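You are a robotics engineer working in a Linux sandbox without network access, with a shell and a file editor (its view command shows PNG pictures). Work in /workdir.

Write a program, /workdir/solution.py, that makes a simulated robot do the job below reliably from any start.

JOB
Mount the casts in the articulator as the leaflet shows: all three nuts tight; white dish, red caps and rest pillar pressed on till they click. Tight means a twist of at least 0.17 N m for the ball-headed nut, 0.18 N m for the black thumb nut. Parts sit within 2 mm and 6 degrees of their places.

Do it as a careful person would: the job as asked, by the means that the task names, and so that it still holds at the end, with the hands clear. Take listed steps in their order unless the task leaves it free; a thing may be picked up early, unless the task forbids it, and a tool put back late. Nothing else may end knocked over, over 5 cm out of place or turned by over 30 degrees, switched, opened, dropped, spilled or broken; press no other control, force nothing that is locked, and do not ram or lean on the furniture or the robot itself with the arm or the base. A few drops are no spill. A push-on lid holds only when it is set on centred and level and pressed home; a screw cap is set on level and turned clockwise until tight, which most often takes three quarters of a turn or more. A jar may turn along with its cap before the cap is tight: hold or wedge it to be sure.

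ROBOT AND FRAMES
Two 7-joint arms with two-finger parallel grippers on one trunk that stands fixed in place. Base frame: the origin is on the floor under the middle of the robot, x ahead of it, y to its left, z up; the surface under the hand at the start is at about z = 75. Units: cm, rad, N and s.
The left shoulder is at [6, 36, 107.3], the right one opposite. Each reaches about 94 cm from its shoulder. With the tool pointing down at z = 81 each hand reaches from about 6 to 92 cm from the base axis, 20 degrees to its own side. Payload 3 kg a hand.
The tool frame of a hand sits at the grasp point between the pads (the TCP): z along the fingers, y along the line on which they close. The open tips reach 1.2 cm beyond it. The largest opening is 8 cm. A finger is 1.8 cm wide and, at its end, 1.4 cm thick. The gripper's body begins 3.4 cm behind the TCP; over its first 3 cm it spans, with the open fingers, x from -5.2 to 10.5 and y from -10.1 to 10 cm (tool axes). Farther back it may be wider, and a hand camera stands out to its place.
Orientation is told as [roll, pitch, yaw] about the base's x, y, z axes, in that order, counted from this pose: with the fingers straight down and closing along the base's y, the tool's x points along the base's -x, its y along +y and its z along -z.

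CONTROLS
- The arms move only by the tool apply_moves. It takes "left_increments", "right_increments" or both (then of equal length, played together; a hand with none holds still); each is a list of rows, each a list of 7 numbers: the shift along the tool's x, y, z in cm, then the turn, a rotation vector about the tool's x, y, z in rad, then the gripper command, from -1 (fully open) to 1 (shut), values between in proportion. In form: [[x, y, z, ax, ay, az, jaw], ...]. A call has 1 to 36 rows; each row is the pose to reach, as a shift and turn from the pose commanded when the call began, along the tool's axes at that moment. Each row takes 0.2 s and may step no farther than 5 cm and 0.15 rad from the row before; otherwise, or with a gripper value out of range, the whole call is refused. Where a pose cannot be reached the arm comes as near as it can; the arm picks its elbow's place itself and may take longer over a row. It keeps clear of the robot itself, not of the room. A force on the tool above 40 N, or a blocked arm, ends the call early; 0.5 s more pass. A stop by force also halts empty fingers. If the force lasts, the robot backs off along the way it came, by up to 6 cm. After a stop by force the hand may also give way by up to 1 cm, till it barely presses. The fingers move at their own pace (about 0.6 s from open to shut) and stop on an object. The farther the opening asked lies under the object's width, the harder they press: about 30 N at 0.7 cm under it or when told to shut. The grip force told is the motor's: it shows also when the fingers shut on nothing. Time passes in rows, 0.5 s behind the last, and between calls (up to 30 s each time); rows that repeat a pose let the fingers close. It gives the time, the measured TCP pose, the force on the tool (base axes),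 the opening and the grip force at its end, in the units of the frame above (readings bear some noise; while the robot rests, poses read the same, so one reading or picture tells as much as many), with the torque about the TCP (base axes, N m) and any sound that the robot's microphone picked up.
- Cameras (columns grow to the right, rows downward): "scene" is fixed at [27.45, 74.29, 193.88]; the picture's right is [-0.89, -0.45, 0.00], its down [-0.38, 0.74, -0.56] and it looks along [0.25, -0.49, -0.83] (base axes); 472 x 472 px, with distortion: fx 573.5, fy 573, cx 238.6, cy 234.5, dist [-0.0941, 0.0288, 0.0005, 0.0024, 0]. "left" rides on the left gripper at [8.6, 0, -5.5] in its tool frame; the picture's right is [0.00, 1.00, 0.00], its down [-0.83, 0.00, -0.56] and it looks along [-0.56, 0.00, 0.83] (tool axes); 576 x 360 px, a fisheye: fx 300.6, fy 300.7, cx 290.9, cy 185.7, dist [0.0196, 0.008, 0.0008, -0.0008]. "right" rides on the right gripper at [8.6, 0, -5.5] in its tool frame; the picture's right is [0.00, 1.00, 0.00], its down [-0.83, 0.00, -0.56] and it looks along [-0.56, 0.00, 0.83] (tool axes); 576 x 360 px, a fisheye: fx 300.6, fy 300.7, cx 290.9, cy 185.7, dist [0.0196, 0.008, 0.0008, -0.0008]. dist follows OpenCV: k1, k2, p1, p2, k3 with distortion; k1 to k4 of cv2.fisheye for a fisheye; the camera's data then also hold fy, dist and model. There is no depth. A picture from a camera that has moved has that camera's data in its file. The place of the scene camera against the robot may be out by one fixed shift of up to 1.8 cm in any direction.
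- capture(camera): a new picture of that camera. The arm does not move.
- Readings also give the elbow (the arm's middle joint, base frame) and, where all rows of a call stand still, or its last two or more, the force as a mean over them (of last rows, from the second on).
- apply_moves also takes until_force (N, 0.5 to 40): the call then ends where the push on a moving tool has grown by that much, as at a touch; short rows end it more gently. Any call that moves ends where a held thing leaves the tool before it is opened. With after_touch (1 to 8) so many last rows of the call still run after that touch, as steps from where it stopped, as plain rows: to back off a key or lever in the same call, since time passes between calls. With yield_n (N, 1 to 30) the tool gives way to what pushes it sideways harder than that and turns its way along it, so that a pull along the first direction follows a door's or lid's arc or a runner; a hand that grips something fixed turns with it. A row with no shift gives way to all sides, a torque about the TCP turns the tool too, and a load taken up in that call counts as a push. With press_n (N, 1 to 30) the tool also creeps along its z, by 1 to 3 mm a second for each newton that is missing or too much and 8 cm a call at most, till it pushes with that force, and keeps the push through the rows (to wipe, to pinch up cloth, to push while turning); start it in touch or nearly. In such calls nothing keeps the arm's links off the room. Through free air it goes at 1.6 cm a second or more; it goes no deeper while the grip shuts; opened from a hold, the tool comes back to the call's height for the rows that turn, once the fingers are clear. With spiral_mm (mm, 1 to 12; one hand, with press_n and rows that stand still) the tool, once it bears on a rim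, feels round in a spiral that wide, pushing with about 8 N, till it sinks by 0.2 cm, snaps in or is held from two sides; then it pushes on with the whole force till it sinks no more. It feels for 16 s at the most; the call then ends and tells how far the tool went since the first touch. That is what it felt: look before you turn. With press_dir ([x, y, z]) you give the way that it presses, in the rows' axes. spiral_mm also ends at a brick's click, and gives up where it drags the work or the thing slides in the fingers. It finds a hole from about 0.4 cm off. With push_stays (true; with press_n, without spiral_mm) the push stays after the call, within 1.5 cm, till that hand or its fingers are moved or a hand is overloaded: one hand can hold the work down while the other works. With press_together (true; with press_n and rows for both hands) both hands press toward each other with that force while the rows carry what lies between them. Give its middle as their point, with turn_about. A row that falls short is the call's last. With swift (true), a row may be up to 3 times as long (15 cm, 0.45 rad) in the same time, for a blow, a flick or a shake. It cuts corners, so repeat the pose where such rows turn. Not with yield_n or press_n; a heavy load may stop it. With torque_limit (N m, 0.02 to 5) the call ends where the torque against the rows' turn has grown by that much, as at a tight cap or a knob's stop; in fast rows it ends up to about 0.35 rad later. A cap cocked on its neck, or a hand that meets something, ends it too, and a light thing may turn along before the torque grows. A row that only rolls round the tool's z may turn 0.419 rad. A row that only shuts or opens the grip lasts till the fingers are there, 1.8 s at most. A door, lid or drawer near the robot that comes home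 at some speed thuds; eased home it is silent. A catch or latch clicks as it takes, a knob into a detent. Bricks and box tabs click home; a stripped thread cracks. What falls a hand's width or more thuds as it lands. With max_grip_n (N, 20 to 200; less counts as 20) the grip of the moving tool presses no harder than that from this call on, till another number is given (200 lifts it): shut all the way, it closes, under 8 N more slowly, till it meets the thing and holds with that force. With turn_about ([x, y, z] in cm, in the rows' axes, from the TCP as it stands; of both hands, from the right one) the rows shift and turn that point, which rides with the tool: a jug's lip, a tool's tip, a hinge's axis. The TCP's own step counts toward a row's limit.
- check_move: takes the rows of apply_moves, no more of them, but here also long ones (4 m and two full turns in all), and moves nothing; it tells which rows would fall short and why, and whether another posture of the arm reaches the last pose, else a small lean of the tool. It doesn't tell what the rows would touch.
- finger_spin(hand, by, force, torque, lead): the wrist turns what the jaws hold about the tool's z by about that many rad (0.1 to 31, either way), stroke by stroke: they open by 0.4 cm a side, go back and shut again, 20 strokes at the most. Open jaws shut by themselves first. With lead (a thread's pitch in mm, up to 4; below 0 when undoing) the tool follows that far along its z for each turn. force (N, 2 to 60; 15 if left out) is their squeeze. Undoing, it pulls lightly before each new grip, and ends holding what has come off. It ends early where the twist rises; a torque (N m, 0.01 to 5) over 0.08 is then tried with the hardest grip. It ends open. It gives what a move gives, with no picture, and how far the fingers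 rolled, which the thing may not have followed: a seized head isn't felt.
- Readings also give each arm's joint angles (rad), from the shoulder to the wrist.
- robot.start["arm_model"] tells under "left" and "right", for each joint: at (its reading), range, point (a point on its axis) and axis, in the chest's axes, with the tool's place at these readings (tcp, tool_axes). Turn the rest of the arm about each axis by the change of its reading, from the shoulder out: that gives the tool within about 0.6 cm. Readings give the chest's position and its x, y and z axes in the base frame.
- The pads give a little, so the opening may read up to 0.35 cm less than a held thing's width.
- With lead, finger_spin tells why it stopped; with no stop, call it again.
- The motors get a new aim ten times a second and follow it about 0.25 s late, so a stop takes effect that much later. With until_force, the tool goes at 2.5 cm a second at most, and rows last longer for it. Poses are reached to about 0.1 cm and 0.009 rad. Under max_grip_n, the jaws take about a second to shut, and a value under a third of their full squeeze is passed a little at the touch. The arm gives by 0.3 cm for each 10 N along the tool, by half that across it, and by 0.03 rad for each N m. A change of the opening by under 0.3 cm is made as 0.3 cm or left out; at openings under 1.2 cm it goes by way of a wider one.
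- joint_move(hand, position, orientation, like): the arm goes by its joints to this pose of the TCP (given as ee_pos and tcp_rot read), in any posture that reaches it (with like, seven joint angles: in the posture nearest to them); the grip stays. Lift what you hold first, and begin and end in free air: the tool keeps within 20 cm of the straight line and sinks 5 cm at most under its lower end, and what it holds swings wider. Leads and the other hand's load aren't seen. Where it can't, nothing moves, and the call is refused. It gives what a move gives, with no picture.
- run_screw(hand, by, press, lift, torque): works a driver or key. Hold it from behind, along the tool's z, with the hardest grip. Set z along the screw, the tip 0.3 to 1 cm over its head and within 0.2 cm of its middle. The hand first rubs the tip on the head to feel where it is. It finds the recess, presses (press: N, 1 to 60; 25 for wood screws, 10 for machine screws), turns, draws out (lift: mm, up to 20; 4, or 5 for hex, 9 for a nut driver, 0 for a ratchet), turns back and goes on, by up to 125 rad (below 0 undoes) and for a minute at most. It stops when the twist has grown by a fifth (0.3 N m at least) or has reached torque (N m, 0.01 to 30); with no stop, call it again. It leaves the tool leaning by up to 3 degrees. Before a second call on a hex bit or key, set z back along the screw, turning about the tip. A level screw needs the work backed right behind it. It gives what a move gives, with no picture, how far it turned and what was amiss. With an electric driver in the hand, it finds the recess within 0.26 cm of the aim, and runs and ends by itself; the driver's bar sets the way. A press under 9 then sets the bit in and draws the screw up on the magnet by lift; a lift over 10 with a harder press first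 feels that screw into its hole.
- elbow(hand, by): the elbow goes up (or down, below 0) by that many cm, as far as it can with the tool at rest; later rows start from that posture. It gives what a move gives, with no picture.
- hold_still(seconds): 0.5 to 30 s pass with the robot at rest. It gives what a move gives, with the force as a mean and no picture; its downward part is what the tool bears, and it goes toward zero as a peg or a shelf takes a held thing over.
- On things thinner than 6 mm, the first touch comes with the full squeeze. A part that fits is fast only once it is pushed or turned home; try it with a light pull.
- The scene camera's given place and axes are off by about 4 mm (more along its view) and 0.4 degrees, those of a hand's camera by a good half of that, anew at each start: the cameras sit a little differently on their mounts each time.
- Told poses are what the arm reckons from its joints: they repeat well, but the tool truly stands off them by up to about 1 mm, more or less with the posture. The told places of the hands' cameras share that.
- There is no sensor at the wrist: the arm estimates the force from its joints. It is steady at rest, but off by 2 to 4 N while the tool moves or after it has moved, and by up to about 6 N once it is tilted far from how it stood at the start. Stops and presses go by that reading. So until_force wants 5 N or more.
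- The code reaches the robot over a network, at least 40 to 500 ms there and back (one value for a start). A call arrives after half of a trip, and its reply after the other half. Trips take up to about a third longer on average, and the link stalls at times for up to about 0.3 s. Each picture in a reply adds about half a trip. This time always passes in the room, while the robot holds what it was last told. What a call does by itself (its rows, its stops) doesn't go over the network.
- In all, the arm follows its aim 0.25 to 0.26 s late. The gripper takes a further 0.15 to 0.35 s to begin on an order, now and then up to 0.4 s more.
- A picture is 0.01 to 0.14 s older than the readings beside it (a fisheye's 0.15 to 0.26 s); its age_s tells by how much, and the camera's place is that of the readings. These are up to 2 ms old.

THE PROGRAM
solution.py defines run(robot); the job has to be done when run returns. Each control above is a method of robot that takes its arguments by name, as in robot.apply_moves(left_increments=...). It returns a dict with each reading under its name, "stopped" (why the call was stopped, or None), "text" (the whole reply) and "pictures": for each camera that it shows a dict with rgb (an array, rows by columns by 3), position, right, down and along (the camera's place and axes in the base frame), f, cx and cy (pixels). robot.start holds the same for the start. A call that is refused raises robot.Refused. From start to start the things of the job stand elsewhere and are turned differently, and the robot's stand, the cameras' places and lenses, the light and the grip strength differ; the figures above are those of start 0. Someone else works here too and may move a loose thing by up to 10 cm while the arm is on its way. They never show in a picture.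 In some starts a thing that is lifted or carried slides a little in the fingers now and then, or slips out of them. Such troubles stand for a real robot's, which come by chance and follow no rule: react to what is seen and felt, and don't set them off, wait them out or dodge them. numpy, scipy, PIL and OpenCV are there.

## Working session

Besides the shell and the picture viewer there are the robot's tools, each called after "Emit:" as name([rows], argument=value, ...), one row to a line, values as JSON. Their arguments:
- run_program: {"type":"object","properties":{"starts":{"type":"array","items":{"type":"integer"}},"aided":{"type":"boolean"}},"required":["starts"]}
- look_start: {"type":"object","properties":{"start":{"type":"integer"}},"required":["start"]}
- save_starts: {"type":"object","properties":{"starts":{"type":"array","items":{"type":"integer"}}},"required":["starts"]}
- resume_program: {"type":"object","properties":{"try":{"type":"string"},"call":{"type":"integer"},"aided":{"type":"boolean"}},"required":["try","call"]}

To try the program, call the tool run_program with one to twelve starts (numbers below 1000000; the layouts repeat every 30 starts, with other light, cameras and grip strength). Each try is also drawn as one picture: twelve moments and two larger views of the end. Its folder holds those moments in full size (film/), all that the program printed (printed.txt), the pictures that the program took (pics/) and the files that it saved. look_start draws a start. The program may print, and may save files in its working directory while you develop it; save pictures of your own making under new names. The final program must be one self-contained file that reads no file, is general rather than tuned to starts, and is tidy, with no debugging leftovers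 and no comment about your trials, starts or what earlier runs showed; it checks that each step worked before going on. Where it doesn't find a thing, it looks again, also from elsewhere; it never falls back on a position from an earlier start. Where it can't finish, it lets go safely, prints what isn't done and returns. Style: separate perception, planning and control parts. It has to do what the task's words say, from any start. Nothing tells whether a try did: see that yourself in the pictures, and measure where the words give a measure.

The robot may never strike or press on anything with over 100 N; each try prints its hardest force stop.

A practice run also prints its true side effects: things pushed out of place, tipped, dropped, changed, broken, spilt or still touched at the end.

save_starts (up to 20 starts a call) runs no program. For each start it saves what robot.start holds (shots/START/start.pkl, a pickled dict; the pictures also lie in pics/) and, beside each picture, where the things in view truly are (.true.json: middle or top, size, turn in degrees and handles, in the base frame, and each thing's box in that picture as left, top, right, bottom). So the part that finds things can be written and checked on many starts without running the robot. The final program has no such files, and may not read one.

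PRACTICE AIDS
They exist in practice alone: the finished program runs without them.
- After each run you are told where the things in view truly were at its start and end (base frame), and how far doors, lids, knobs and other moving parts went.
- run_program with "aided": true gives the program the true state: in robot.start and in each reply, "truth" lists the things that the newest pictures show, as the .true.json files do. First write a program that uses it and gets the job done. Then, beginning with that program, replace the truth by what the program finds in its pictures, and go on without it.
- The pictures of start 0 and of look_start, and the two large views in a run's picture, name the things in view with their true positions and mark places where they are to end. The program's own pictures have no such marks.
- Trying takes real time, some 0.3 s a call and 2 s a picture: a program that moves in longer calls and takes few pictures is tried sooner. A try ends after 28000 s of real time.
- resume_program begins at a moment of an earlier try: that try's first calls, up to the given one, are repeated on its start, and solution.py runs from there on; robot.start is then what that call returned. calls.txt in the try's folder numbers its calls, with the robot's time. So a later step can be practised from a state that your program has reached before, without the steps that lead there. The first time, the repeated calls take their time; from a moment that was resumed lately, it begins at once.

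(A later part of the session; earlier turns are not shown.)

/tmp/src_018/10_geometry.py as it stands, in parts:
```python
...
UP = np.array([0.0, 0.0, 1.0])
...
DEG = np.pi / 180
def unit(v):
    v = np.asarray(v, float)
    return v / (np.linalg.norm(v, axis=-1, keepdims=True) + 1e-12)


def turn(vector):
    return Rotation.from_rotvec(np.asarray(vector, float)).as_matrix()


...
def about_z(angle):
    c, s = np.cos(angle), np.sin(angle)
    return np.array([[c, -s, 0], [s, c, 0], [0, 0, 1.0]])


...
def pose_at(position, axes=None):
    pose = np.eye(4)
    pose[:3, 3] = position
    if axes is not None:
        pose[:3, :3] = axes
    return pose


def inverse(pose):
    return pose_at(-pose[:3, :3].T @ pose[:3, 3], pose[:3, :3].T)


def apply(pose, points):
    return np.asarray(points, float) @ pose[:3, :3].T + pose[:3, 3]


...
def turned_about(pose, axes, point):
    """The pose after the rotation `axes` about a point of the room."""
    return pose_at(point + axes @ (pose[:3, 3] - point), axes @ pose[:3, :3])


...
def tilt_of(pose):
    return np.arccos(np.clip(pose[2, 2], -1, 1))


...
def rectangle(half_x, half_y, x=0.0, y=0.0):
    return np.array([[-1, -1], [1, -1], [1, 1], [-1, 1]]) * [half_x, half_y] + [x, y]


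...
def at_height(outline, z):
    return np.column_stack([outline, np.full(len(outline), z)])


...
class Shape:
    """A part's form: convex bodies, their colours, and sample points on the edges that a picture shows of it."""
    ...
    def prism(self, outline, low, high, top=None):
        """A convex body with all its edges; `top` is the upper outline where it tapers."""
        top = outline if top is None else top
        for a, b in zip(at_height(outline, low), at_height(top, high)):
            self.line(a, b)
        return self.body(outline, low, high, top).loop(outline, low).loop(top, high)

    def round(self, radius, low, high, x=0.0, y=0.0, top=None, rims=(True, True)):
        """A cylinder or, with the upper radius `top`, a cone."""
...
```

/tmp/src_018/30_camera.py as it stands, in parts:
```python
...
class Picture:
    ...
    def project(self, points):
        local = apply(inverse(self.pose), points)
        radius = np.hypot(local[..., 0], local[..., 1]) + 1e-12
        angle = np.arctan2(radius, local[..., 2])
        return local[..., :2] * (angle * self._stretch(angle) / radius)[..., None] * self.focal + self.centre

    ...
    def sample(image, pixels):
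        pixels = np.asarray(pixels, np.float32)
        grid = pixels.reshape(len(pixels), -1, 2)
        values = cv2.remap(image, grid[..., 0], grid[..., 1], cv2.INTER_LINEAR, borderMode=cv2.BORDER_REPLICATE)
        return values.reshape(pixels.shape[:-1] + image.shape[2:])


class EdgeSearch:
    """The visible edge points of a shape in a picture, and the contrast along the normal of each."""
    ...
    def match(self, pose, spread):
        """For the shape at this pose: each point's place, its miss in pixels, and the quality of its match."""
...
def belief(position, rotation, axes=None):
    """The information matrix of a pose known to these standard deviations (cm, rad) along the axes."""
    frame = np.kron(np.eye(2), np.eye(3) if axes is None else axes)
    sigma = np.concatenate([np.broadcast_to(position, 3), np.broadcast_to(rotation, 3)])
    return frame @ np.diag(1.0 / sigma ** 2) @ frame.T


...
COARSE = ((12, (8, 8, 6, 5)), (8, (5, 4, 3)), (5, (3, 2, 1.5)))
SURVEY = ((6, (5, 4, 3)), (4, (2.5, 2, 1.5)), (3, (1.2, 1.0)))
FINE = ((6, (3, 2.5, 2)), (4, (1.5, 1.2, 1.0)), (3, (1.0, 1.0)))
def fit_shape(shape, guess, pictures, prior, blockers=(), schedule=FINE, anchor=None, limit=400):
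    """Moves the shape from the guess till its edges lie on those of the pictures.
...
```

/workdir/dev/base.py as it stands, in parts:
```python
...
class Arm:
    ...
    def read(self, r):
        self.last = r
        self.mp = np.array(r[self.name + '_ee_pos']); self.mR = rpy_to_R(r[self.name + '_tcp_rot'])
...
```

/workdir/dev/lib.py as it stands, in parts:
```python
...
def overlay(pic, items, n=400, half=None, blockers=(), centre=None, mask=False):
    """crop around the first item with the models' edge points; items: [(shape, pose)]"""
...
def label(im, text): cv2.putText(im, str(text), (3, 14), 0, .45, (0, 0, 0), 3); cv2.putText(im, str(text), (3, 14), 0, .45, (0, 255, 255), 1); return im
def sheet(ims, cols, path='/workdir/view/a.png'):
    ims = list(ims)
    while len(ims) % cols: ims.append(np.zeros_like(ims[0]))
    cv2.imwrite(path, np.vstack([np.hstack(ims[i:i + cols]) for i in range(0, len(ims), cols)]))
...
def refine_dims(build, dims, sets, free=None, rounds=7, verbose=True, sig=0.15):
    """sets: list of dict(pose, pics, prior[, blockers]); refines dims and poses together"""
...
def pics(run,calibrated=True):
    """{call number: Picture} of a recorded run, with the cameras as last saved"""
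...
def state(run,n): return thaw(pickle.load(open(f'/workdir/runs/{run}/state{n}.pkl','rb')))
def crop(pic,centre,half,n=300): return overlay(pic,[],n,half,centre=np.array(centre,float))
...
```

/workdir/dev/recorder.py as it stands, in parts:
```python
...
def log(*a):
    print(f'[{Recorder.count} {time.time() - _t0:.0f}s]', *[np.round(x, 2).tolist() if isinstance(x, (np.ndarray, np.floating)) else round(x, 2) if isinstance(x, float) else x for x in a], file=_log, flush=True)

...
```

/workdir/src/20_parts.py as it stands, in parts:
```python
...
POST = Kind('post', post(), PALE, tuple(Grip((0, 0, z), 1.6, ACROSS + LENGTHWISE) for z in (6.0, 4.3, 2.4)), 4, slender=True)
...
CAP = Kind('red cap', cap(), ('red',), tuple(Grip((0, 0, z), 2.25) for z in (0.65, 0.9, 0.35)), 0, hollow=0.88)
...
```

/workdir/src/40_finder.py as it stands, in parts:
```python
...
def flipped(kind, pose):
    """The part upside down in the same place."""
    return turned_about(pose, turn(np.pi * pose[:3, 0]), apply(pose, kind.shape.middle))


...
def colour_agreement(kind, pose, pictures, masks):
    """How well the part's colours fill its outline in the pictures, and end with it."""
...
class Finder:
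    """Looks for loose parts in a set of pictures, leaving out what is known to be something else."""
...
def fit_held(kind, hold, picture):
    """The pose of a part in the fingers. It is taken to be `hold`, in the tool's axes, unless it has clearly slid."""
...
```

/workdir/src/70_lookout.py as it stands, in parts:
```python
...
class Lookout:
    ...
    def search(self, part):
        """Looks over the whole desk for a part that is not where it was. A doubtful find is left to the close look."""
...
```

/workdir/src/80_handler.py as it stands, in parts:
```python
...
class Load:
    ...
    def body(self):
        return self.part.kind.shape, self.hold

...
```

```bash
cd /workdir/dev; cat > p12.py <<'E'
from lib import *
import re
def wall_ratio(pose,pic):
    eye=apply(inverse(pose),pic.eye); slant=np.arctan2(np.hypot(*eye[:2]),-eye[2])
    ang=np.arctan2(-eye[1],-eye[0])+np.linspace(-0.8,0.8,9); out=np.stack([np.cos(ang),np.sin(ang)],1)
    def red(r,z): return np.median(pic.sample(pic.smooth,pic.project(apply(pose,at_height(r*out,z))))[:,0])+4
    return round(slant/DEG), round(float(min(red(.88,z) for z in(.15,.25,.35))/red(1.0,0)),2)
ims=[]
for run in ['017_start35','019_start4','018_start60','018_start65','018_start42','017_start22']:
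    P=pics(run); n=0; step=None
    for l in open(f'/workdir/runs/{run}/log.txt'):
        m=re.search(r'== (\d+)',l)
        if m: step=int(m[1])
        m=re.match(r'\[(\d+) \d+s\] +held ([\d.]+) .* (\[[^\]]*\])$',l)
        if not m or step not in(14,15): continue
        k=int(m[1]); mid=np.array(eval(m[3])); pic=P[k]; n+=1
        if n>(6 if run[:3]!='018' else 2): continue
        fit=fit_held(CAP,inverse(pic.tool)@pose_at(mid-[0,0,.7]),pic); w=wall_ratio(flipped(CAP,fit.pose),pic)
        ims.append(label(crop(pic,mid,2.0,200),f'{run[9:]} {k} {w[0]} {w[1]} {fit.score:.2f}'))
sheet(ims,6)
E
python3 p12.py
```

```text
(no output)
```

View /workdir/view/a.png

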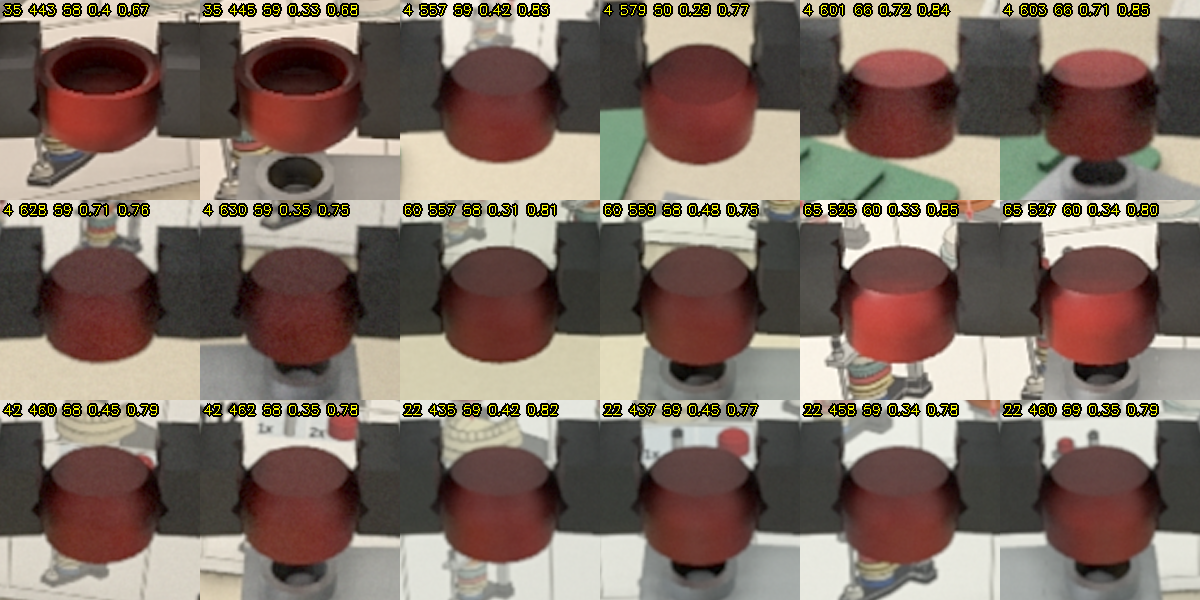

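```bash
cd /workdir/dev; cat > p13.py <<'E'
from lib import *
ims=[]
for run,ks,mid in (('019_start2',(122,124,137,141,251),((63.8,28.1,76.6),(63.8,28.1,76.6),(49.3,38.6,80.1),(49.3,38.6,80.1),(66.2,.6,86.3))),('019_start6',(126,180,197),((74.8,29.2,80.1),(76.3,22.7,76.3),(58.6,43,80.1))),('019_start7',(134,136,142,161),[(76.2,27.9,76.6)]*3+[(61.1,28.7,76.6)])):
    P=pics(run)
    for k,m in zip(ks,mid): ims.append(label(crop(P[k],m,5.5,300),f'{run[9:]} {k}'))
sheet(ims,4)
E
python3 p13.py
```

```text
(no output)
```

View /workdir/view/a.png

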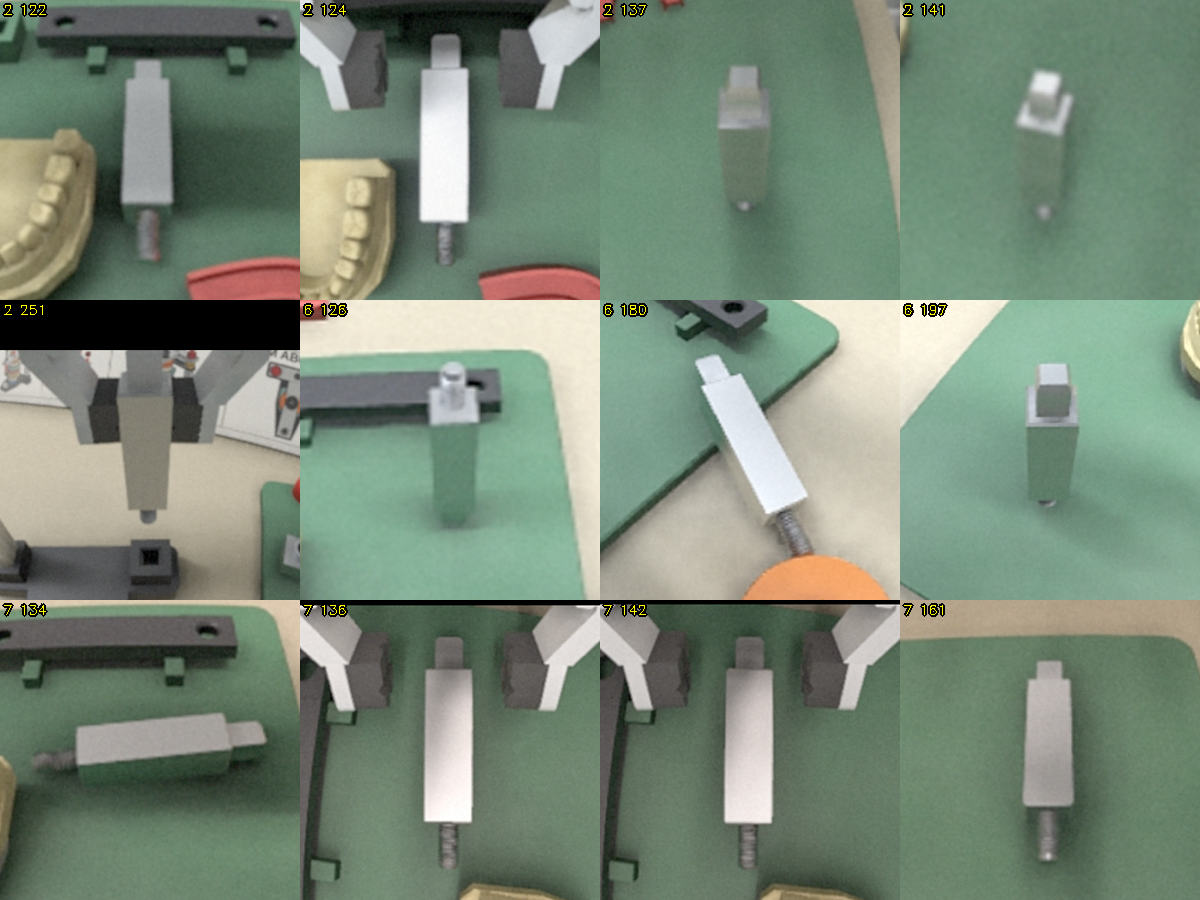

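```bash
cd /workdir/dev; cat > p14.py <<'E'
from lib import *
import re
def both(P,pose,desk):
    out=[]
    for g in (pose,flipped(POST,pose)):
        f=Finder(P,desk,[],apply(g,POST.shape.middle)); 
        lean=.15
        sched=COARSE+FINE[1:] if np.linalg.norm(apply(g,POST.shape.middle)-P[0].eye)<25 else SURVEY
        fit=fit_shape(POST.shape,g,P,belief([1,1,.3],[lean,lean,.3]),[],sched,limit=200)
        out.append(f'score {fit.score:.2f} seen {fit.seen:.2f} col {colour_agreement(POST,fit.pose,P,[p.clear for p in P]):.2f} t{tilt_of(fit.pose)/DEG:.0f}')
    return ' || '.join(out)
for run,ks in (('019_start2',(118,122,137,141,149,200,204)),('019_start6',(126,180,197)),('019_start7',(130,134,140,161,176)),('019_start4',(135,139,114))):
    P=pics(run); desk=state(run,0).desk; L=open(f'/workdir/runs/{run}/log.txt').read()
    for k in ks:
        m=list(re.finditer(rf'\[{k} \d+s\] +find post [\d.]+s ([\d.]+) \[(\S+) (\S+) (\S+) y(\S+) t(\S+)\] mid (\[.*?\]).*',L))[-1]
        o=np.array([float(m[i]) for i in(2,3,4)]); mid=np.array(eval(m[7])); z=unit(mid-o)
        R=about_z(float(m[5])*DEG) if z[2]>.9 else np.column_stack([unit(np.cross(z,UP)),np.cross(z,unit(np.cross(z,UP))),z])
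        Q=[P[j] for j in P if k-3<=j<=k]
        print(run[4:],k,m[1],m[0][-22:],both(Q,pose_at(o,R),desk))
        if run=='019_start7' and k in(134,140): print('    recheck',both([P[k+2]],pose_at(o,R),desk))
E
python3 p14.py; grep -n "def fit_shape" -A48 ../src/30_camera.py; grep -n "def share" -A22 ../src/30_camera.py | head -60
```

```text
start2 118 0.36 .1, 76.6], -90.0, 90)] score 0.52 seen 1.00 col 0.63 t91 || score 0.54 seen 1.00 col 0.20 t89
start2 122 0.39 .1, 76.6], -90.0, 90)] score 0.56 seen 1.00 col 0.68 t91 || score 0.62 seen 1.00 col 0.21 t89
start2 137 0.18 6, 80.1], 179.0, 180)] score 0.31 seen 1.00 col 0.62 t1 || score 0.30 seen 1.00 col 0.28 t179
start2 141 0.24 6, 80.1], 179.0, 180)] score 0.39 seen 1.00 col 0.63 t3 || score 0.38 seen 1.00 col 0.07 t179
start2 149 0.25 6, 80.1], 179.0, 180)] score 0.38 seen 1.00 col 0.65 t2 || score 0.36 seen 1.00 col 0.06 t179
start2 200 0.17 6, 80.1], 179.0, 180)] score 0.32 seen 1.00 col 0.54 t1 || score 0.32 seen 1.00 col 0.26 t180
start2 204 0.31 6, 80.1], 179.0, 180)] score 0.47 seen 1.00 col 0.66 t1 || score 0.45 seen 1.00 col 0.13 t179
start6 126 0.17 9.2, 80.1], -87.0, 0)] score 0.32 seen 1.00 col 0.43 t1 || score 0.33 seen 1.00 col 0.00 t178
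start6 180 0.30 .7, 76.3], 92.0, 100)] score 0.64 seen 0.99 col 0.90 t81 || score 0.66 seen 0.99 col 0.15 t101
start6 197 0.27 0, 80.1], -59.0, 180)] score 0.48 seen 1.00 col 0.56 t0 || score 0.49 seen 1.00 col 0.05 t179
start7 130 0.32 7.9, 76.6], 17.0, 90)] score 0.54 seen 1.00 col 0.57 t90 || score 0.65 seen 1.00 col 0.16 t90
start7 134 0.32 7.9, 76.6], 17.0, 90)] score 0.56 seen 1.00 col 0.57 t90 || score 0.64 seen 1.00 col 0.15 t90
    recheck score 0.65 seen 0.99 col 0.15 t95 || score 0.68 seen 0.99 col 0.26 t86
start7 140 0.37 7.9, 76.6], 17.0, 90)] score 0.56 seen 1.00 col 0.67 t90 || score 0.59 seen 1.00 col 0.25 t90
    recheck score 0.64 seen 0.99 col 0.09 t95 || score 0.70 seen 0.99 col 0.24 t86
start7 161 0.29 8.7, 76.6], 24.0, 90)] score 0.58 seen 1.00 col 0.50 t91 || score 0.59 seen 1.00 col 0.19 t91
start7 176 0.27 .6, 76.6], -29.0, 90)] score 0.57 seen 1.00 col 0.49 t91 || score 0.61 seen 1.00 col 0.20 t90
start4 135 0.43 2.3, 80.1], -90.0, 0)] score 0.54 seen 1.00 col 0.78 t1 || score 0.44 seen 1.00 col 0.00 t179
start4 139 0.25 2.3, 80.1], -90.0, 0)] score 0.36 seen 1.00 col 0.60 t1 || score 0.31 seen 1.00 col 0.00 t178
start4 114 0.34 6.5, 80.2], -90.0, 0)] score 0.58 seen 1.00 col 0.58 t0 || score 0.47 seen 1.00 col 0.00 t180
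203:def fit_shape(shape, guess, pictures, prior, blockers=(), schedule=FINE, anchor=None, limit=400):
204-    """Moves the shape from the guess till its edges lie on those of the pictures.
205-
206-    The prior holds it to the anchor. Its size is left a little free, so that blur doesn't pass for nearness.
207-    """
208-    pose, anchor, growth = guess, guess if anchor is None else anchor, 0.0
209-    prior = block_diag(prior, (shape.radius / SIZE_NOISE) ** 2)
210-
211-    def grown():
212-        return pose @ pose_at(-growth * shape.middle, (1 + growth) * np.eye(3))
213-
214-    searches = []
215-    for reach, spreads in schedule:
216-        searches = [EdgeSearch(shape, pose, p, reach, blockers, limit) for p in pictures]
217-        for spread in spreads:
218-            pivot = apply(pose, shape.middle)
219-            drift = np.r_[pivot - apply(anchor, shape.middle), turn_of(pose[:3, :3] @ anchor[:3, :3].T), growth]
220-            normal, pull = prior.copy(), -prior @ drift
221-            for search in searches:
222-                if search.count:
223-                    points, miss, quality = search.match(grown(), spread)
224-                    slope, arm = search.gradient, points - pivot
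225-                    rows = np.column_stack([slope, np.cross(arm, slope), (arm * slope).sum(1)])
226-                    weighted = rows * (quality / (PIXEL_NOISE * spread) ** 2 / (1 + search.count / 60))[:, None]
227-                    normal += weighted.T @ rows
228-                    pull += weighted.T @ miss
229-            step = np.linalg.solve(normal, pull)
230-            pose, growth = shifted(turned_about(pose, turn(step[3:6]), pivot), step[:3]), growth + step[6]
231-    support = sum(s.match(grown(), 1.8)[2].sum() for s in searches if s.count)
232-    count = sum(s.count for s in searches)
233-    return Fit(pose, support / (count + 5), count / (1 + sum(s.possible for s in searches)), count, growth)
234-
235-
236-def calibrate(camera, sights, schedule, part_pose=None):
237-    """Finds how a camera truly sits on its hand.
238-
239-    Each sight is a picture and a shape in it: the hand's own fingers or, with `part_pose`, a thing that stands still.
240-    Returns the share of the edges that fit.
241-    """
242-    for reach, spreads in schedule:
243-        searches = [EdgeSearch(shape, picture.tool if in_hand else part_pose, picture, reach, everywhere=in_hand)
244-                    for picture, shape, in_hand in sights]
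245-        for spread in spreads:
246-            normal, support = np.zeros((12, 12)), []
247-            normal[:6, :6], normal[6:, 6:] = belief(0.3, 0.01), belief([0.2, 0.2, 0.35], 0.003)
248-            pull = -normal @ np.concatenate([np.zeros(6), camera.mount_error[:3, 3], turn_of(camera.mount_error)])
249-            for search, (picture, _, in_hand) in zip(searches, sights):
250-                if search.count:
251-                    pose = picture.tool if in_hand else part_pose
110:    def share(self, colours, window=np.s_[:]):
111-        return sum(self.materials[name][window].astype(np.float32) for name in colours)
112-
113-    @cached_property
114-    def smooth(self):
115-        return cv2.GaussianBlur(self.rgb, (0, 0), 0.6)
116-
117-    @staticmethod
118-    def sample(image, pixels):
119-        pixels = np.asarray(pixels, np.float32)
120-        grid = pixels.reshape(len(pixels), -1, 2)
121-        values = cv2.remap(image, grid[..., 0], grid[..., 1], cv2.INTER_LINEAR, borderMode=cv2.BORDER_REPLICATE)
122-        return values.reshape(pixels.shape[:-1] + image.shape[2:])
123-
124-
125-class EdgeSearch:
126-    """The visible edge points of a shape in a picture, and the contrast along the normal of each."""
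127-
128-    STEP = 0.5
129-
130-    def __init__(self, shape, pose, picture, reach, blockers=(), limit=400, everywhere=False):
131-        self.picture = picture
132-        self.clear = np.ones_like(picture.clear) if everywhere else picture.clear
```

```bash
cd /workdir/dev; cat > p15.py <<'E'
from lib import *
import re
def postcases():
  for run,ks in (('019_start2',(118,122,137,141,149,200,204)),('019_start6',(126,180,197)),('019_start7',(130,134,140,161,176)),('019_start4',(135,139,114))):
    P=pics(run); desk=state(run,0).desk; L=open(f'/workdir/runs/{run}/log.txt').read()
    for k in ks:
        m=list(re.finditer(rf'\[{k} \d+s\] +find post [\d.]+s ([\d.]+) \[(\S+) (\S+) (\S+) y(\S+) t(\S+)\] mid (\[.*?\]).*',L))[-1]
        o=np.array([float(m[i]) for i in(2,3,4)]); mid=np.array(eval(m[7])); z=unit(mid-o)
        R=about_z(float(m[5])*DEG) if z[2]>.9 else np.column_stack([unit(np.cross(z,UP)),np.cross(z,unit(np.cross(z,UP))),z])
        Q=[P[j] for j in P if k-3<=j<=k]; pose=pose_at(o,R)
        wrong=run!='019_start4' and k!=126
        if wrong: pose=turned_about(pose,turn(np.pi*pose[:3,0]),apply(pose,[0,0,4.15]))
        yield f'{run[9:]} {k}',Q,pose,desk
if __name__=='__main__':
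    ims=[]
    for name,Q,pose,desk in postcases():
        if name not in('2 122','6 180','7 134','6 197','4 139','2 137'): continue
        fit=fit_shape(POST.shape,pose,Q,belief([1,1,.3],[.15,.15,.3]),[],COARSE+FINE[1:],limit=200)
        for q in Q[-2:]: ims.append(label(overlay(q,[(POST.shape,fit.pose)],330),name))
    sheet(ims,4)
E
python3 p15.py
```

```text
(no output)
```

View /workdir/view/a.png

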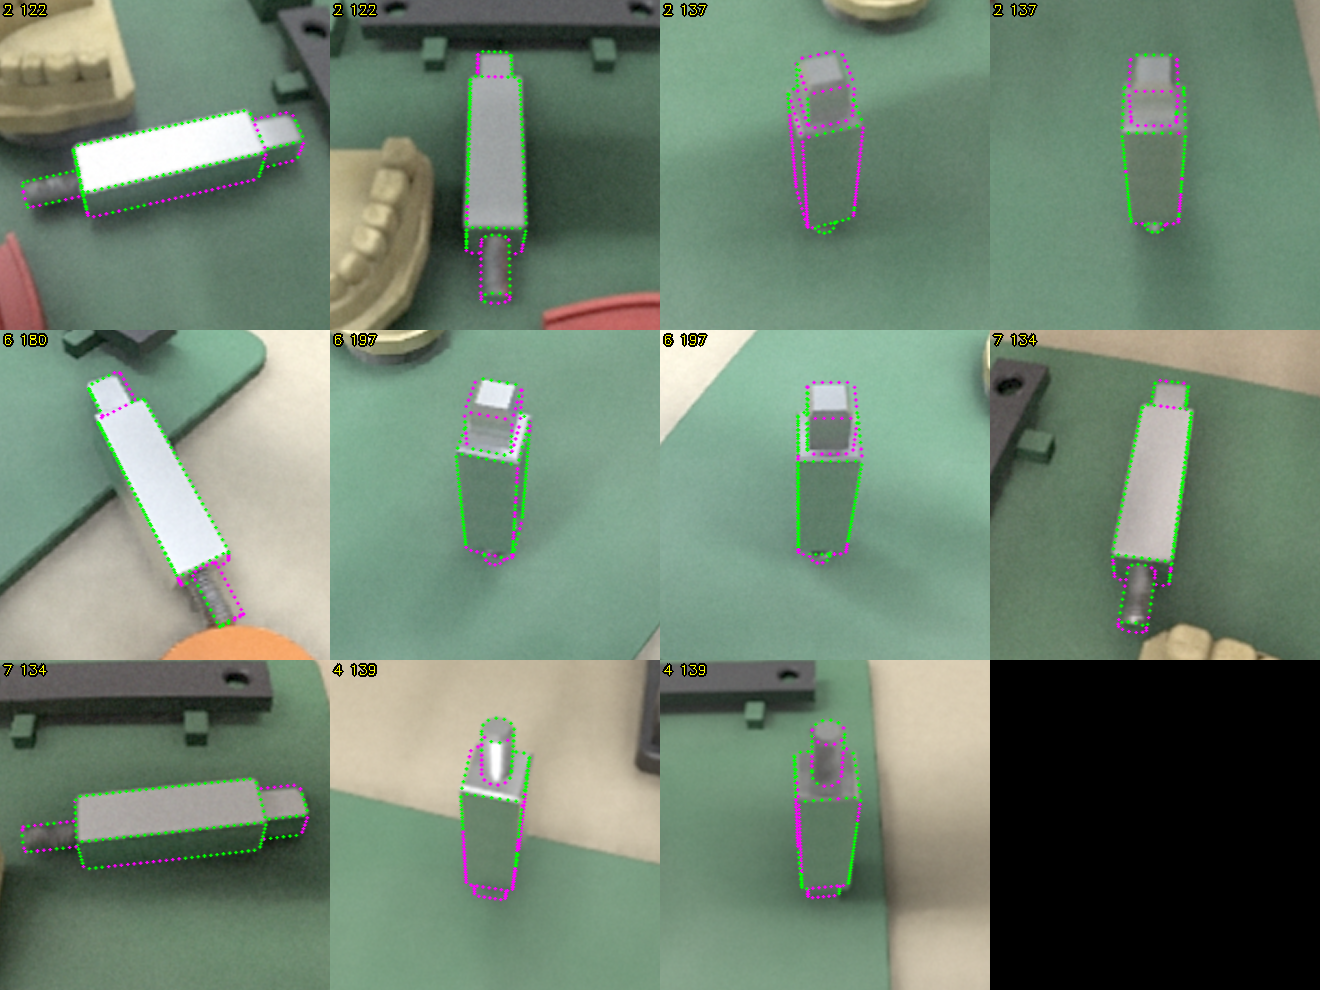

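```bash
cd /workdir/dev; grep -n "    def prism" -A14 ../src/10_geometry.py; grep -n "    def round" -A16 ../src/10_geometry.py; grep -n "    def body" -A8 ../src/10_geometry.py; cat > p16.py <<'E'
from p15 import *
def build(peg=0.48,tip=0.42,cham=0.25,foot=0.0,low=1.4,half=0.8,stud=0.36,top=8.6):
    s=Shape().prism(rectangle(tip,tip),foot,foot+cham,rectangle(peg,peg)).prism(rectangle(peg,peg),foot+cham,low).prism(rectangle(half,half),low,6.9)
    return s.round(stud,6.9,top)
sets=[]
for name,Q,pose,desk in postcases():
    if np.linalg.norm(Q[0].eye-pose[:3,3])>24: continue
    fit=fit_shape(build(),pose,Q,belief([1,1,.3],[.15,.15,.3]),[],COARSE+FINE[1:],limit=200)
    sets.append(dict(pose=fit.pose,pics=Q,prior=belief([1,1,.1],[.1,.1,.3]),name=name))
d=dict(peg=0.48,tip=0.42,cham=0.25,foot=0.0,low=1.4,half=0.8,stud=0.36,top=8.6)
for sub_ in (sets,[s for s in sets if abs(s['pose'][2,2])<.5]): d2=refine_dims(build,d,sub_,free=['peg','tip','foot','low','half','stud','top'])
ims=[label(overlay(q,[(build(**d2),s['pose'])],330),s['name']) for s in sets if s['name'] in('2 122','6 180','7 134','6 197','4 139','2 137') for q in s['pics'][-2:]]
sheet(ims,4)
E
python3 p16.py
```

```text
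193:    def prism(self, outline, low, high, top=None):
194-        """A convex body with all its edges; `top` is the upper outline where it tapers."""
195-        top = outline if top is None else top
196-        for a, b in zip(at_height(outline, low), at_height(top, high)):
197-            self.line(a, b)
198-        return self.body(outline, low, high, top).loop(outline, low).loop(top, high)
199-
200-    def round(self, radius, low, high, x=0.0, y=0.0, top=None, rims=(True, True)):
201-        """A cylinder or, with the upper radius `top`, a cone."""
202-        top = radius if top is None else top
203-        for drawn, r, z in zip(rims, (radius, top), (low, high)):
204-            if drawn:
205-                self.ring(r, z, x, y)
206-        for share in self._steps(high - low, min(0.05, (high - low) / 4)):
207-            self.flanks.append([x, y, low + share * (high - low), radius + share * (top - radius),
200:    def round(self, radius, low, high, x=0.0, y=0.0, top=None, rims=(True, True)):
201-        """A cylinder or, with the upper radius `top`, a cone."""
202-        top = radius if top is None else top
203-        for drawn, r, z in zip(rims, (radius, top), (low, high)):
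204-            if drawn:
205-                self.ring(r, z, x, y)
206-        for share in self._steps(high - low, min(0.05, (high - low) / 4)):
207-            self.flanks.append([x, y, low + share * (high - low), radius + share * (top - radius),
208-                                (top - radius) / (high - low)])
209-        return self.body(circle(radius, x, y), low, high, circle(top, x, y))
210-
211-    def ball(self, radius, z):
212-        self.balls.append((np.array([0, 0, z]), radius))
213-        rings = [at_height(circle(radius * np.cos(a), sides=10), z + radius * np.sin(a))
214-                 for a in np.radians([-75, -45, -15, 15, 45, 75])]
215-        self.bodies.append(np.vstack(rings))
216-        self.paints.append(self.paint)
188:    def body(self, outline, low, high, top=None):
189-        self.bodies.append(np.vstack([at_height(outline, low), at_height(outline if top is None else top, high)]))
190-        self.paints.append(self.paint)
191-        return self
192-
193-    def prism(self, outline, low, high, top=None):
194-        """A convex body with all its edges; `top` is the upper outline where it tapers."""
195-        top = outline if top is None else top
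196-        for a, b in zip(at_height(outline, low), at_height(top, high)):
build {'peg': 0.511, 'tip': 0.377, 'cham': 0.25, 'foot': -0.07, 'low': 1.469, 'half': 0.811, 'stud': 0.313, 'top': 8.635} 0.48
build {'peg': 0.511, 'tip': 0.116, 'cham': 0.25, 'foot': -0.182, 'low': 1.47, 'half': 0.817, 'stud': 0.284, 'top': 8.623} 0.6
```

View /workdir/view/a.png

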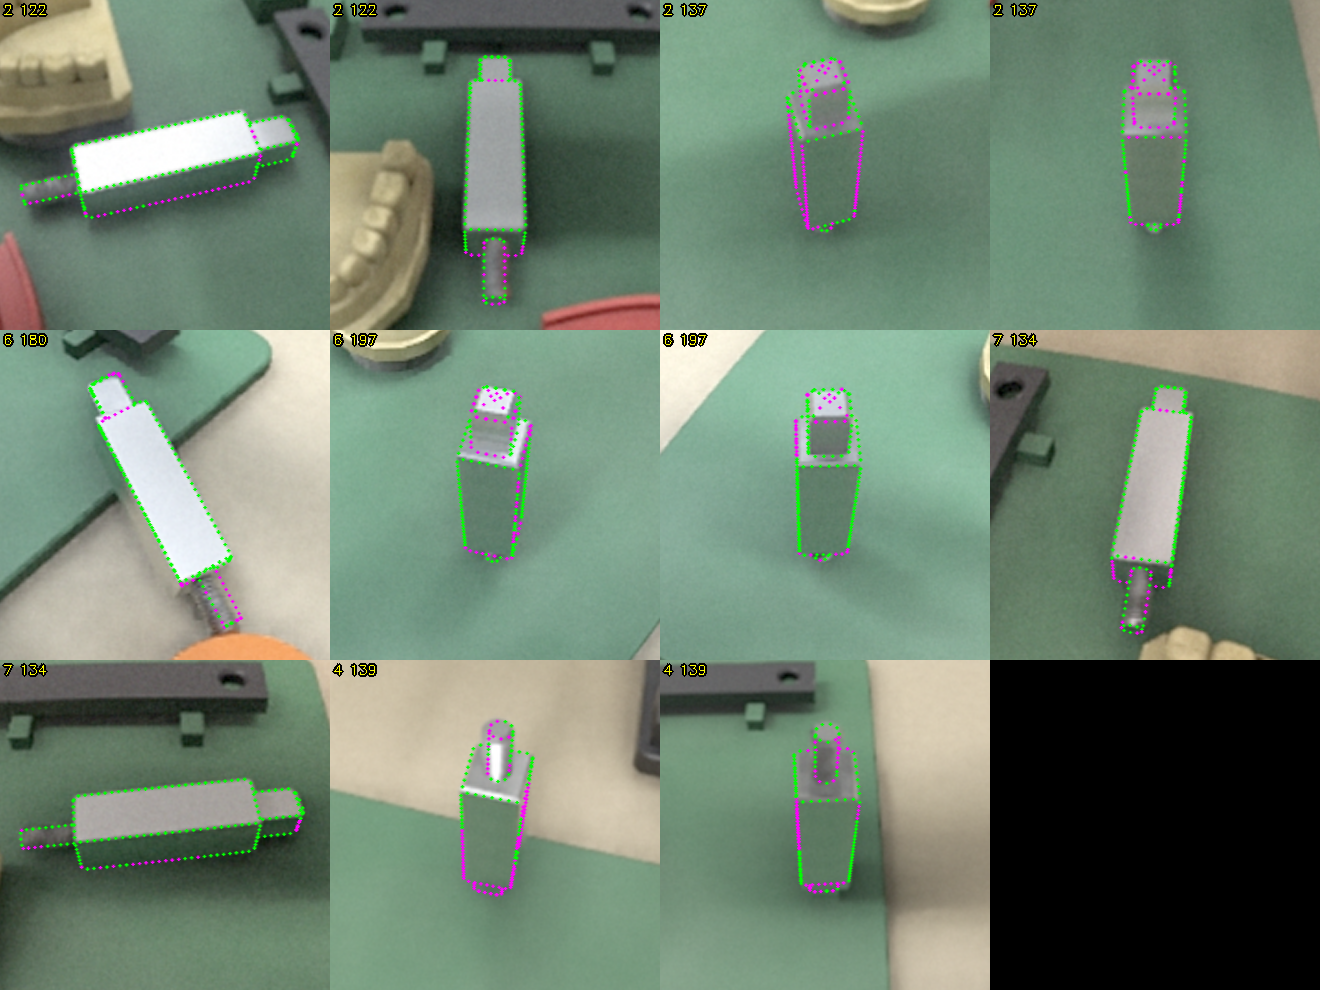

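```bash
cd /workdir/dev; sed -n 125,202p ../src/30_camera.py; cat > p17.py <<'E'
from p15 import *
def peg(s): return s.prism(rectangle(0.5,0.5),0,1.45)
FULL=peg(Shape()).prism(rectangle(.8,.8),1.45,6.9).round(0.38,6.9,8.6)
ENDS=peg(Shape(0.1)).round(0.38,6.9,8.6).body(rectangle(.8,.8),1.45,6.9)
PEG=peg(Shape(0.1)).body(rectangle(.8,.8),1.45,6.9)
def e4e(p): return turned_about(p,turn(np.pi*p[:3,0]),apply(p,[0,0,4.175]))
def support(shape,pose,Q):
    S=[EdgeSearch(shape,pose,q,3,()) for q in Q]; n=sum(s.count for s in S)
    return sum(s.match(pose,1.8)[2].sum() for s in S if s.count)/(n+5)
for name,Q,pose,desk in postcases():
    sched=COARSE+FINE[1:] if np.linalg.norm(apply(pose,POST.shape.middle)-Q[0].eye)<25 else SURVEY
    F=[fit_shape(FULL,g,Q,belief([1,1,.3],[.15,.15,.3]),[],sched,limit=200) for g in(pose,e4e(pose))]
    G=[fit_shape(ENDS,f.pose,Q,belief(.03,.005),[],FINE) for f in F]
    print(name,f't{tilt_of(pose)/DEG:.0f} d{np.linalg.norm(apply(pose,POST.shape.middle)-Q[0].eye):.0f}','full %.2f %.2f'%(F[0].score,F[1].score),'| ends %.2f %.2f'%tuple(support(ENDS,f.pose,Q) for f in F),'| fit ends %.2f %.2f'%tuple(g.score for g in G),'| peg %.2f %.2f'%tuple(support(PEG,f.pose,Q) for f in F))
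E
python3 p17.py
```

```text
class EdgeSearch:
    """The visible edge points of a shape in a picture, and the contrast along the normal of each."""

    STEP = 0.5

    def __init__(self, shape, pose, picture, reach, blockers=(), limit=400, everywhere=False):
        self.picture = picture
        self.clear = np.ones_like(picture.clear) if everywhere else picture.clear
        eye = apply(inverse(pose), picture.eye)
        points, tangents = shape.edges_from(eye)
        index = np.arange(len(points))[::len(points) // (2 * limit) + 1]
        index = index[~shape.solids.hide(points[index], eye)]
        self.possible = len(index)
        if len(index):
            index = index[picture.sample(self.clear, picture.project(apply(pose, points[index]))) > 0.99]
        for other, other_pose in blockers:
            back = inverse(other_pose)
            if len(index):
                index = index[~other.solids.hide(apply(back @ pose, points[index]), apply(back, picture.eye))]
        self.index, self.local = index, points[index]
        self.count = len(index)
        if self.count:
            self._measure(apply(pose, self.local), tangents[index] @ pose[:3, :3].T, reach)

    def _measure(self, points, tangents, reach):
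        picture = self.picture
        self.pixels = picture.project(points)
        slopes = (picture.project(points[:, None] + 0.01 * np.eye(3)) - self.pixels[:, None]) / 0.01
        along = unit(np.einsum('nk,nkj->nj', tangents, slopes))
        self.normals = along[:, ::-1] * [1, -1]
        self.gradient = np.einsum('nkj,nj->nk', slopes, self.normals)
        offsets = np.arange(-reach - 1, reach + 1.01, self.STEP)
        line = self.pixels[:, None] + offsets[:, None] * self.normals[:, None]
        colour = sum(picture.sample(picture.smooth, line + s * along[:, None]) for s in (-1.3, 0, 1.3)) / 3
        change, mean = colour[:, 2:] - colour[:, :-2], colour[:, 1:-1]
        size = np.linalg.norm(mean, axis=2) + 1e-6
        shade = (change * mean).sum(2) / size
        tint = np.maximum((change * change).sum(2) - shade ** 2, 0)
        contrast = np.sqrt(shade ** 2 + 4 * tint) * (picture.sample(self.clear, line[:, 1:-1]) > 0.5)
        before, here, after = contrast[:, :-2], contrast[:, 1:-1], contrast[:, 2:]
        peak = (here > before) & (here >= after) & (before > 0) & (after > 0)
        bend = np.minimum(before - 2 * here + after, -1e-6)
        self.offsets = offsets[2:-2] + self.STEP * np.clip(0.5 * (before - after) / bend, -0.5, 0.5)
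        relative = (here / (size[:, 1:-1] + 60)) ** 2
        self.strength = np.where(peak, relative / (relative + 0.045 ** 2), 0)

    def match(self, pose, spread):
        """For the shape at this pose: each point's place, its miss in pixels, and the quality of its match."""
        points = apply(pose, self.local)
        moved = ((self.picture.project(points) - self.pixels) * self.normals).sum(1)
        miss = self.offsets - moved[:, None]
        quality = self.strength / (1 + (miss / spread) ** 2) ** 2
        rows, best = np.arange(self.count), (quality * self.strength).argmax(1)
        return points, miss[rows, best], quality[rows, best]


@dataclass
class Fit:
    pose: np.ndarray
    score: float            # share of the visible edge points that lie on an edge of the picture
    seen: float             # share of the shape's front edges that the pictures can show
    count: int              # how many edge points they show
    growth: float


def belief(position, rotation, axes=None):
    """The information matrix of a pose known to these standard deviations (cm, rad) along the axes."""
    frame = np.kron(np.eye(2), np.eye(3) if axes is None else axes)
    sigma = np.concatenate([np.broadcast_to(position, 3), np.broadcast_to(rotation, 3)])
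    return frame @ np.diag(1.0 / sigma ** 2) @ frame.T


PIXEL_NOISE, SIZE_NOISE = 0.6, 0.025
COARSE = ((12, (8, 8, 6, 5)), (8, (5, 4, 3)), (5, (3, 2, 1.5)))
SURVEY = ((6, (5, 4, 3)), (4, (2.5, 2, 1.5)), (3, (1.2, 1.0)))
FINE = ((6, (3, 2.5, 2)), (4, (1.5, 1.2, 1.0)), (3, (1.0, 1.0)))


2 118 t90 d17 full 0.59 0.52 | ends 0.54 0.25 | fit ends 0.57 0.34 | peg 0.70 0.30
2 122 t89 d17 full 0.65 0.56 | ends 0.58 0.29 | fit ends 0.63 0.33 | peg 0.68 0.33
2 137 t180 d16 full 0.34 0.31 | ends 0.35 0.28 | fit ends 0.36 0.29 | peg 0.32 0.27
2 141 t180 d29 full 0.42 0.39 | ends 0.45 0.37 | fit ends 0.47 0.39 | peg 0.47 0.27
2 149 t180 d29 full 0.43 0.38 | ends 0.47 0.39 | fit ends 0.47 0.40 | peg 0.45 0.31
2 200 t180 d16 full 0.36 0.33 | ends 0.34 0.27 | fit ends 0.36 0.29 | peg 0.31 0.24
2 204 t180 d29 full 0.51 0.47 | ends 0.55 0.45 | fit ends 0.56 0.45 | peg 0.56 0.27
6 126 t0 d26 full 0.32 0.31 | ends 0.38 0.34 | fit ends 0.39 0.37 | peg 0.14 0.38
6 180 t100 d16 full 0.65 0.63 | ends 0.44 0.36 | fit ends 0.58 0.40 | peg 0.50 0.34
6 197 t180 d16 full 0.56 0.48 | ends 0.50 0.23 | fit ends 0.51 0.26 | peg 0.50 0.11
7 130 t90 d15 full 0.70 0.56 | ends 0.61 0.22 | fit ends 0.64 0.27 | peg 0.75 0.21
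7 134 t90 d17 full 0.69 0.57 | ends 0.53 0.20 | fit ends 0.55 0.25 | peg 0.73 0.22
7 140 t90 d17 full 0.63 0.58 | ends 0.47 0.29 | fit ends 0.50 0.32 | peg 0.62 0.30
7 161 t89 d17 full 0.64 0.55 | ends 0.52 0.28 | fit ends 0.53 0.30 | peg 0.71 0.34
7 176 t90 d17 full 0.66 0.57 | ends 0.53 0.30 | fit ends 0.53 0.33 | peg 0.71 0.37
4 135 t0 d27 full 0.55 0.48 | ends 0.49 0.28 | fit ends 0.50 0.33 | peg 0.32 0.28
4 139 t0 d16 full 0.36 0.33 | ends 0.34 0.30 | fit ends 0.35 0.30 | peg 0.12 0.33
4 114 t0 d16 full 0.59 0.50 | ends 0.48 0.21 | fit ends 0.48 0.27 | peg 0.27 0.21
```

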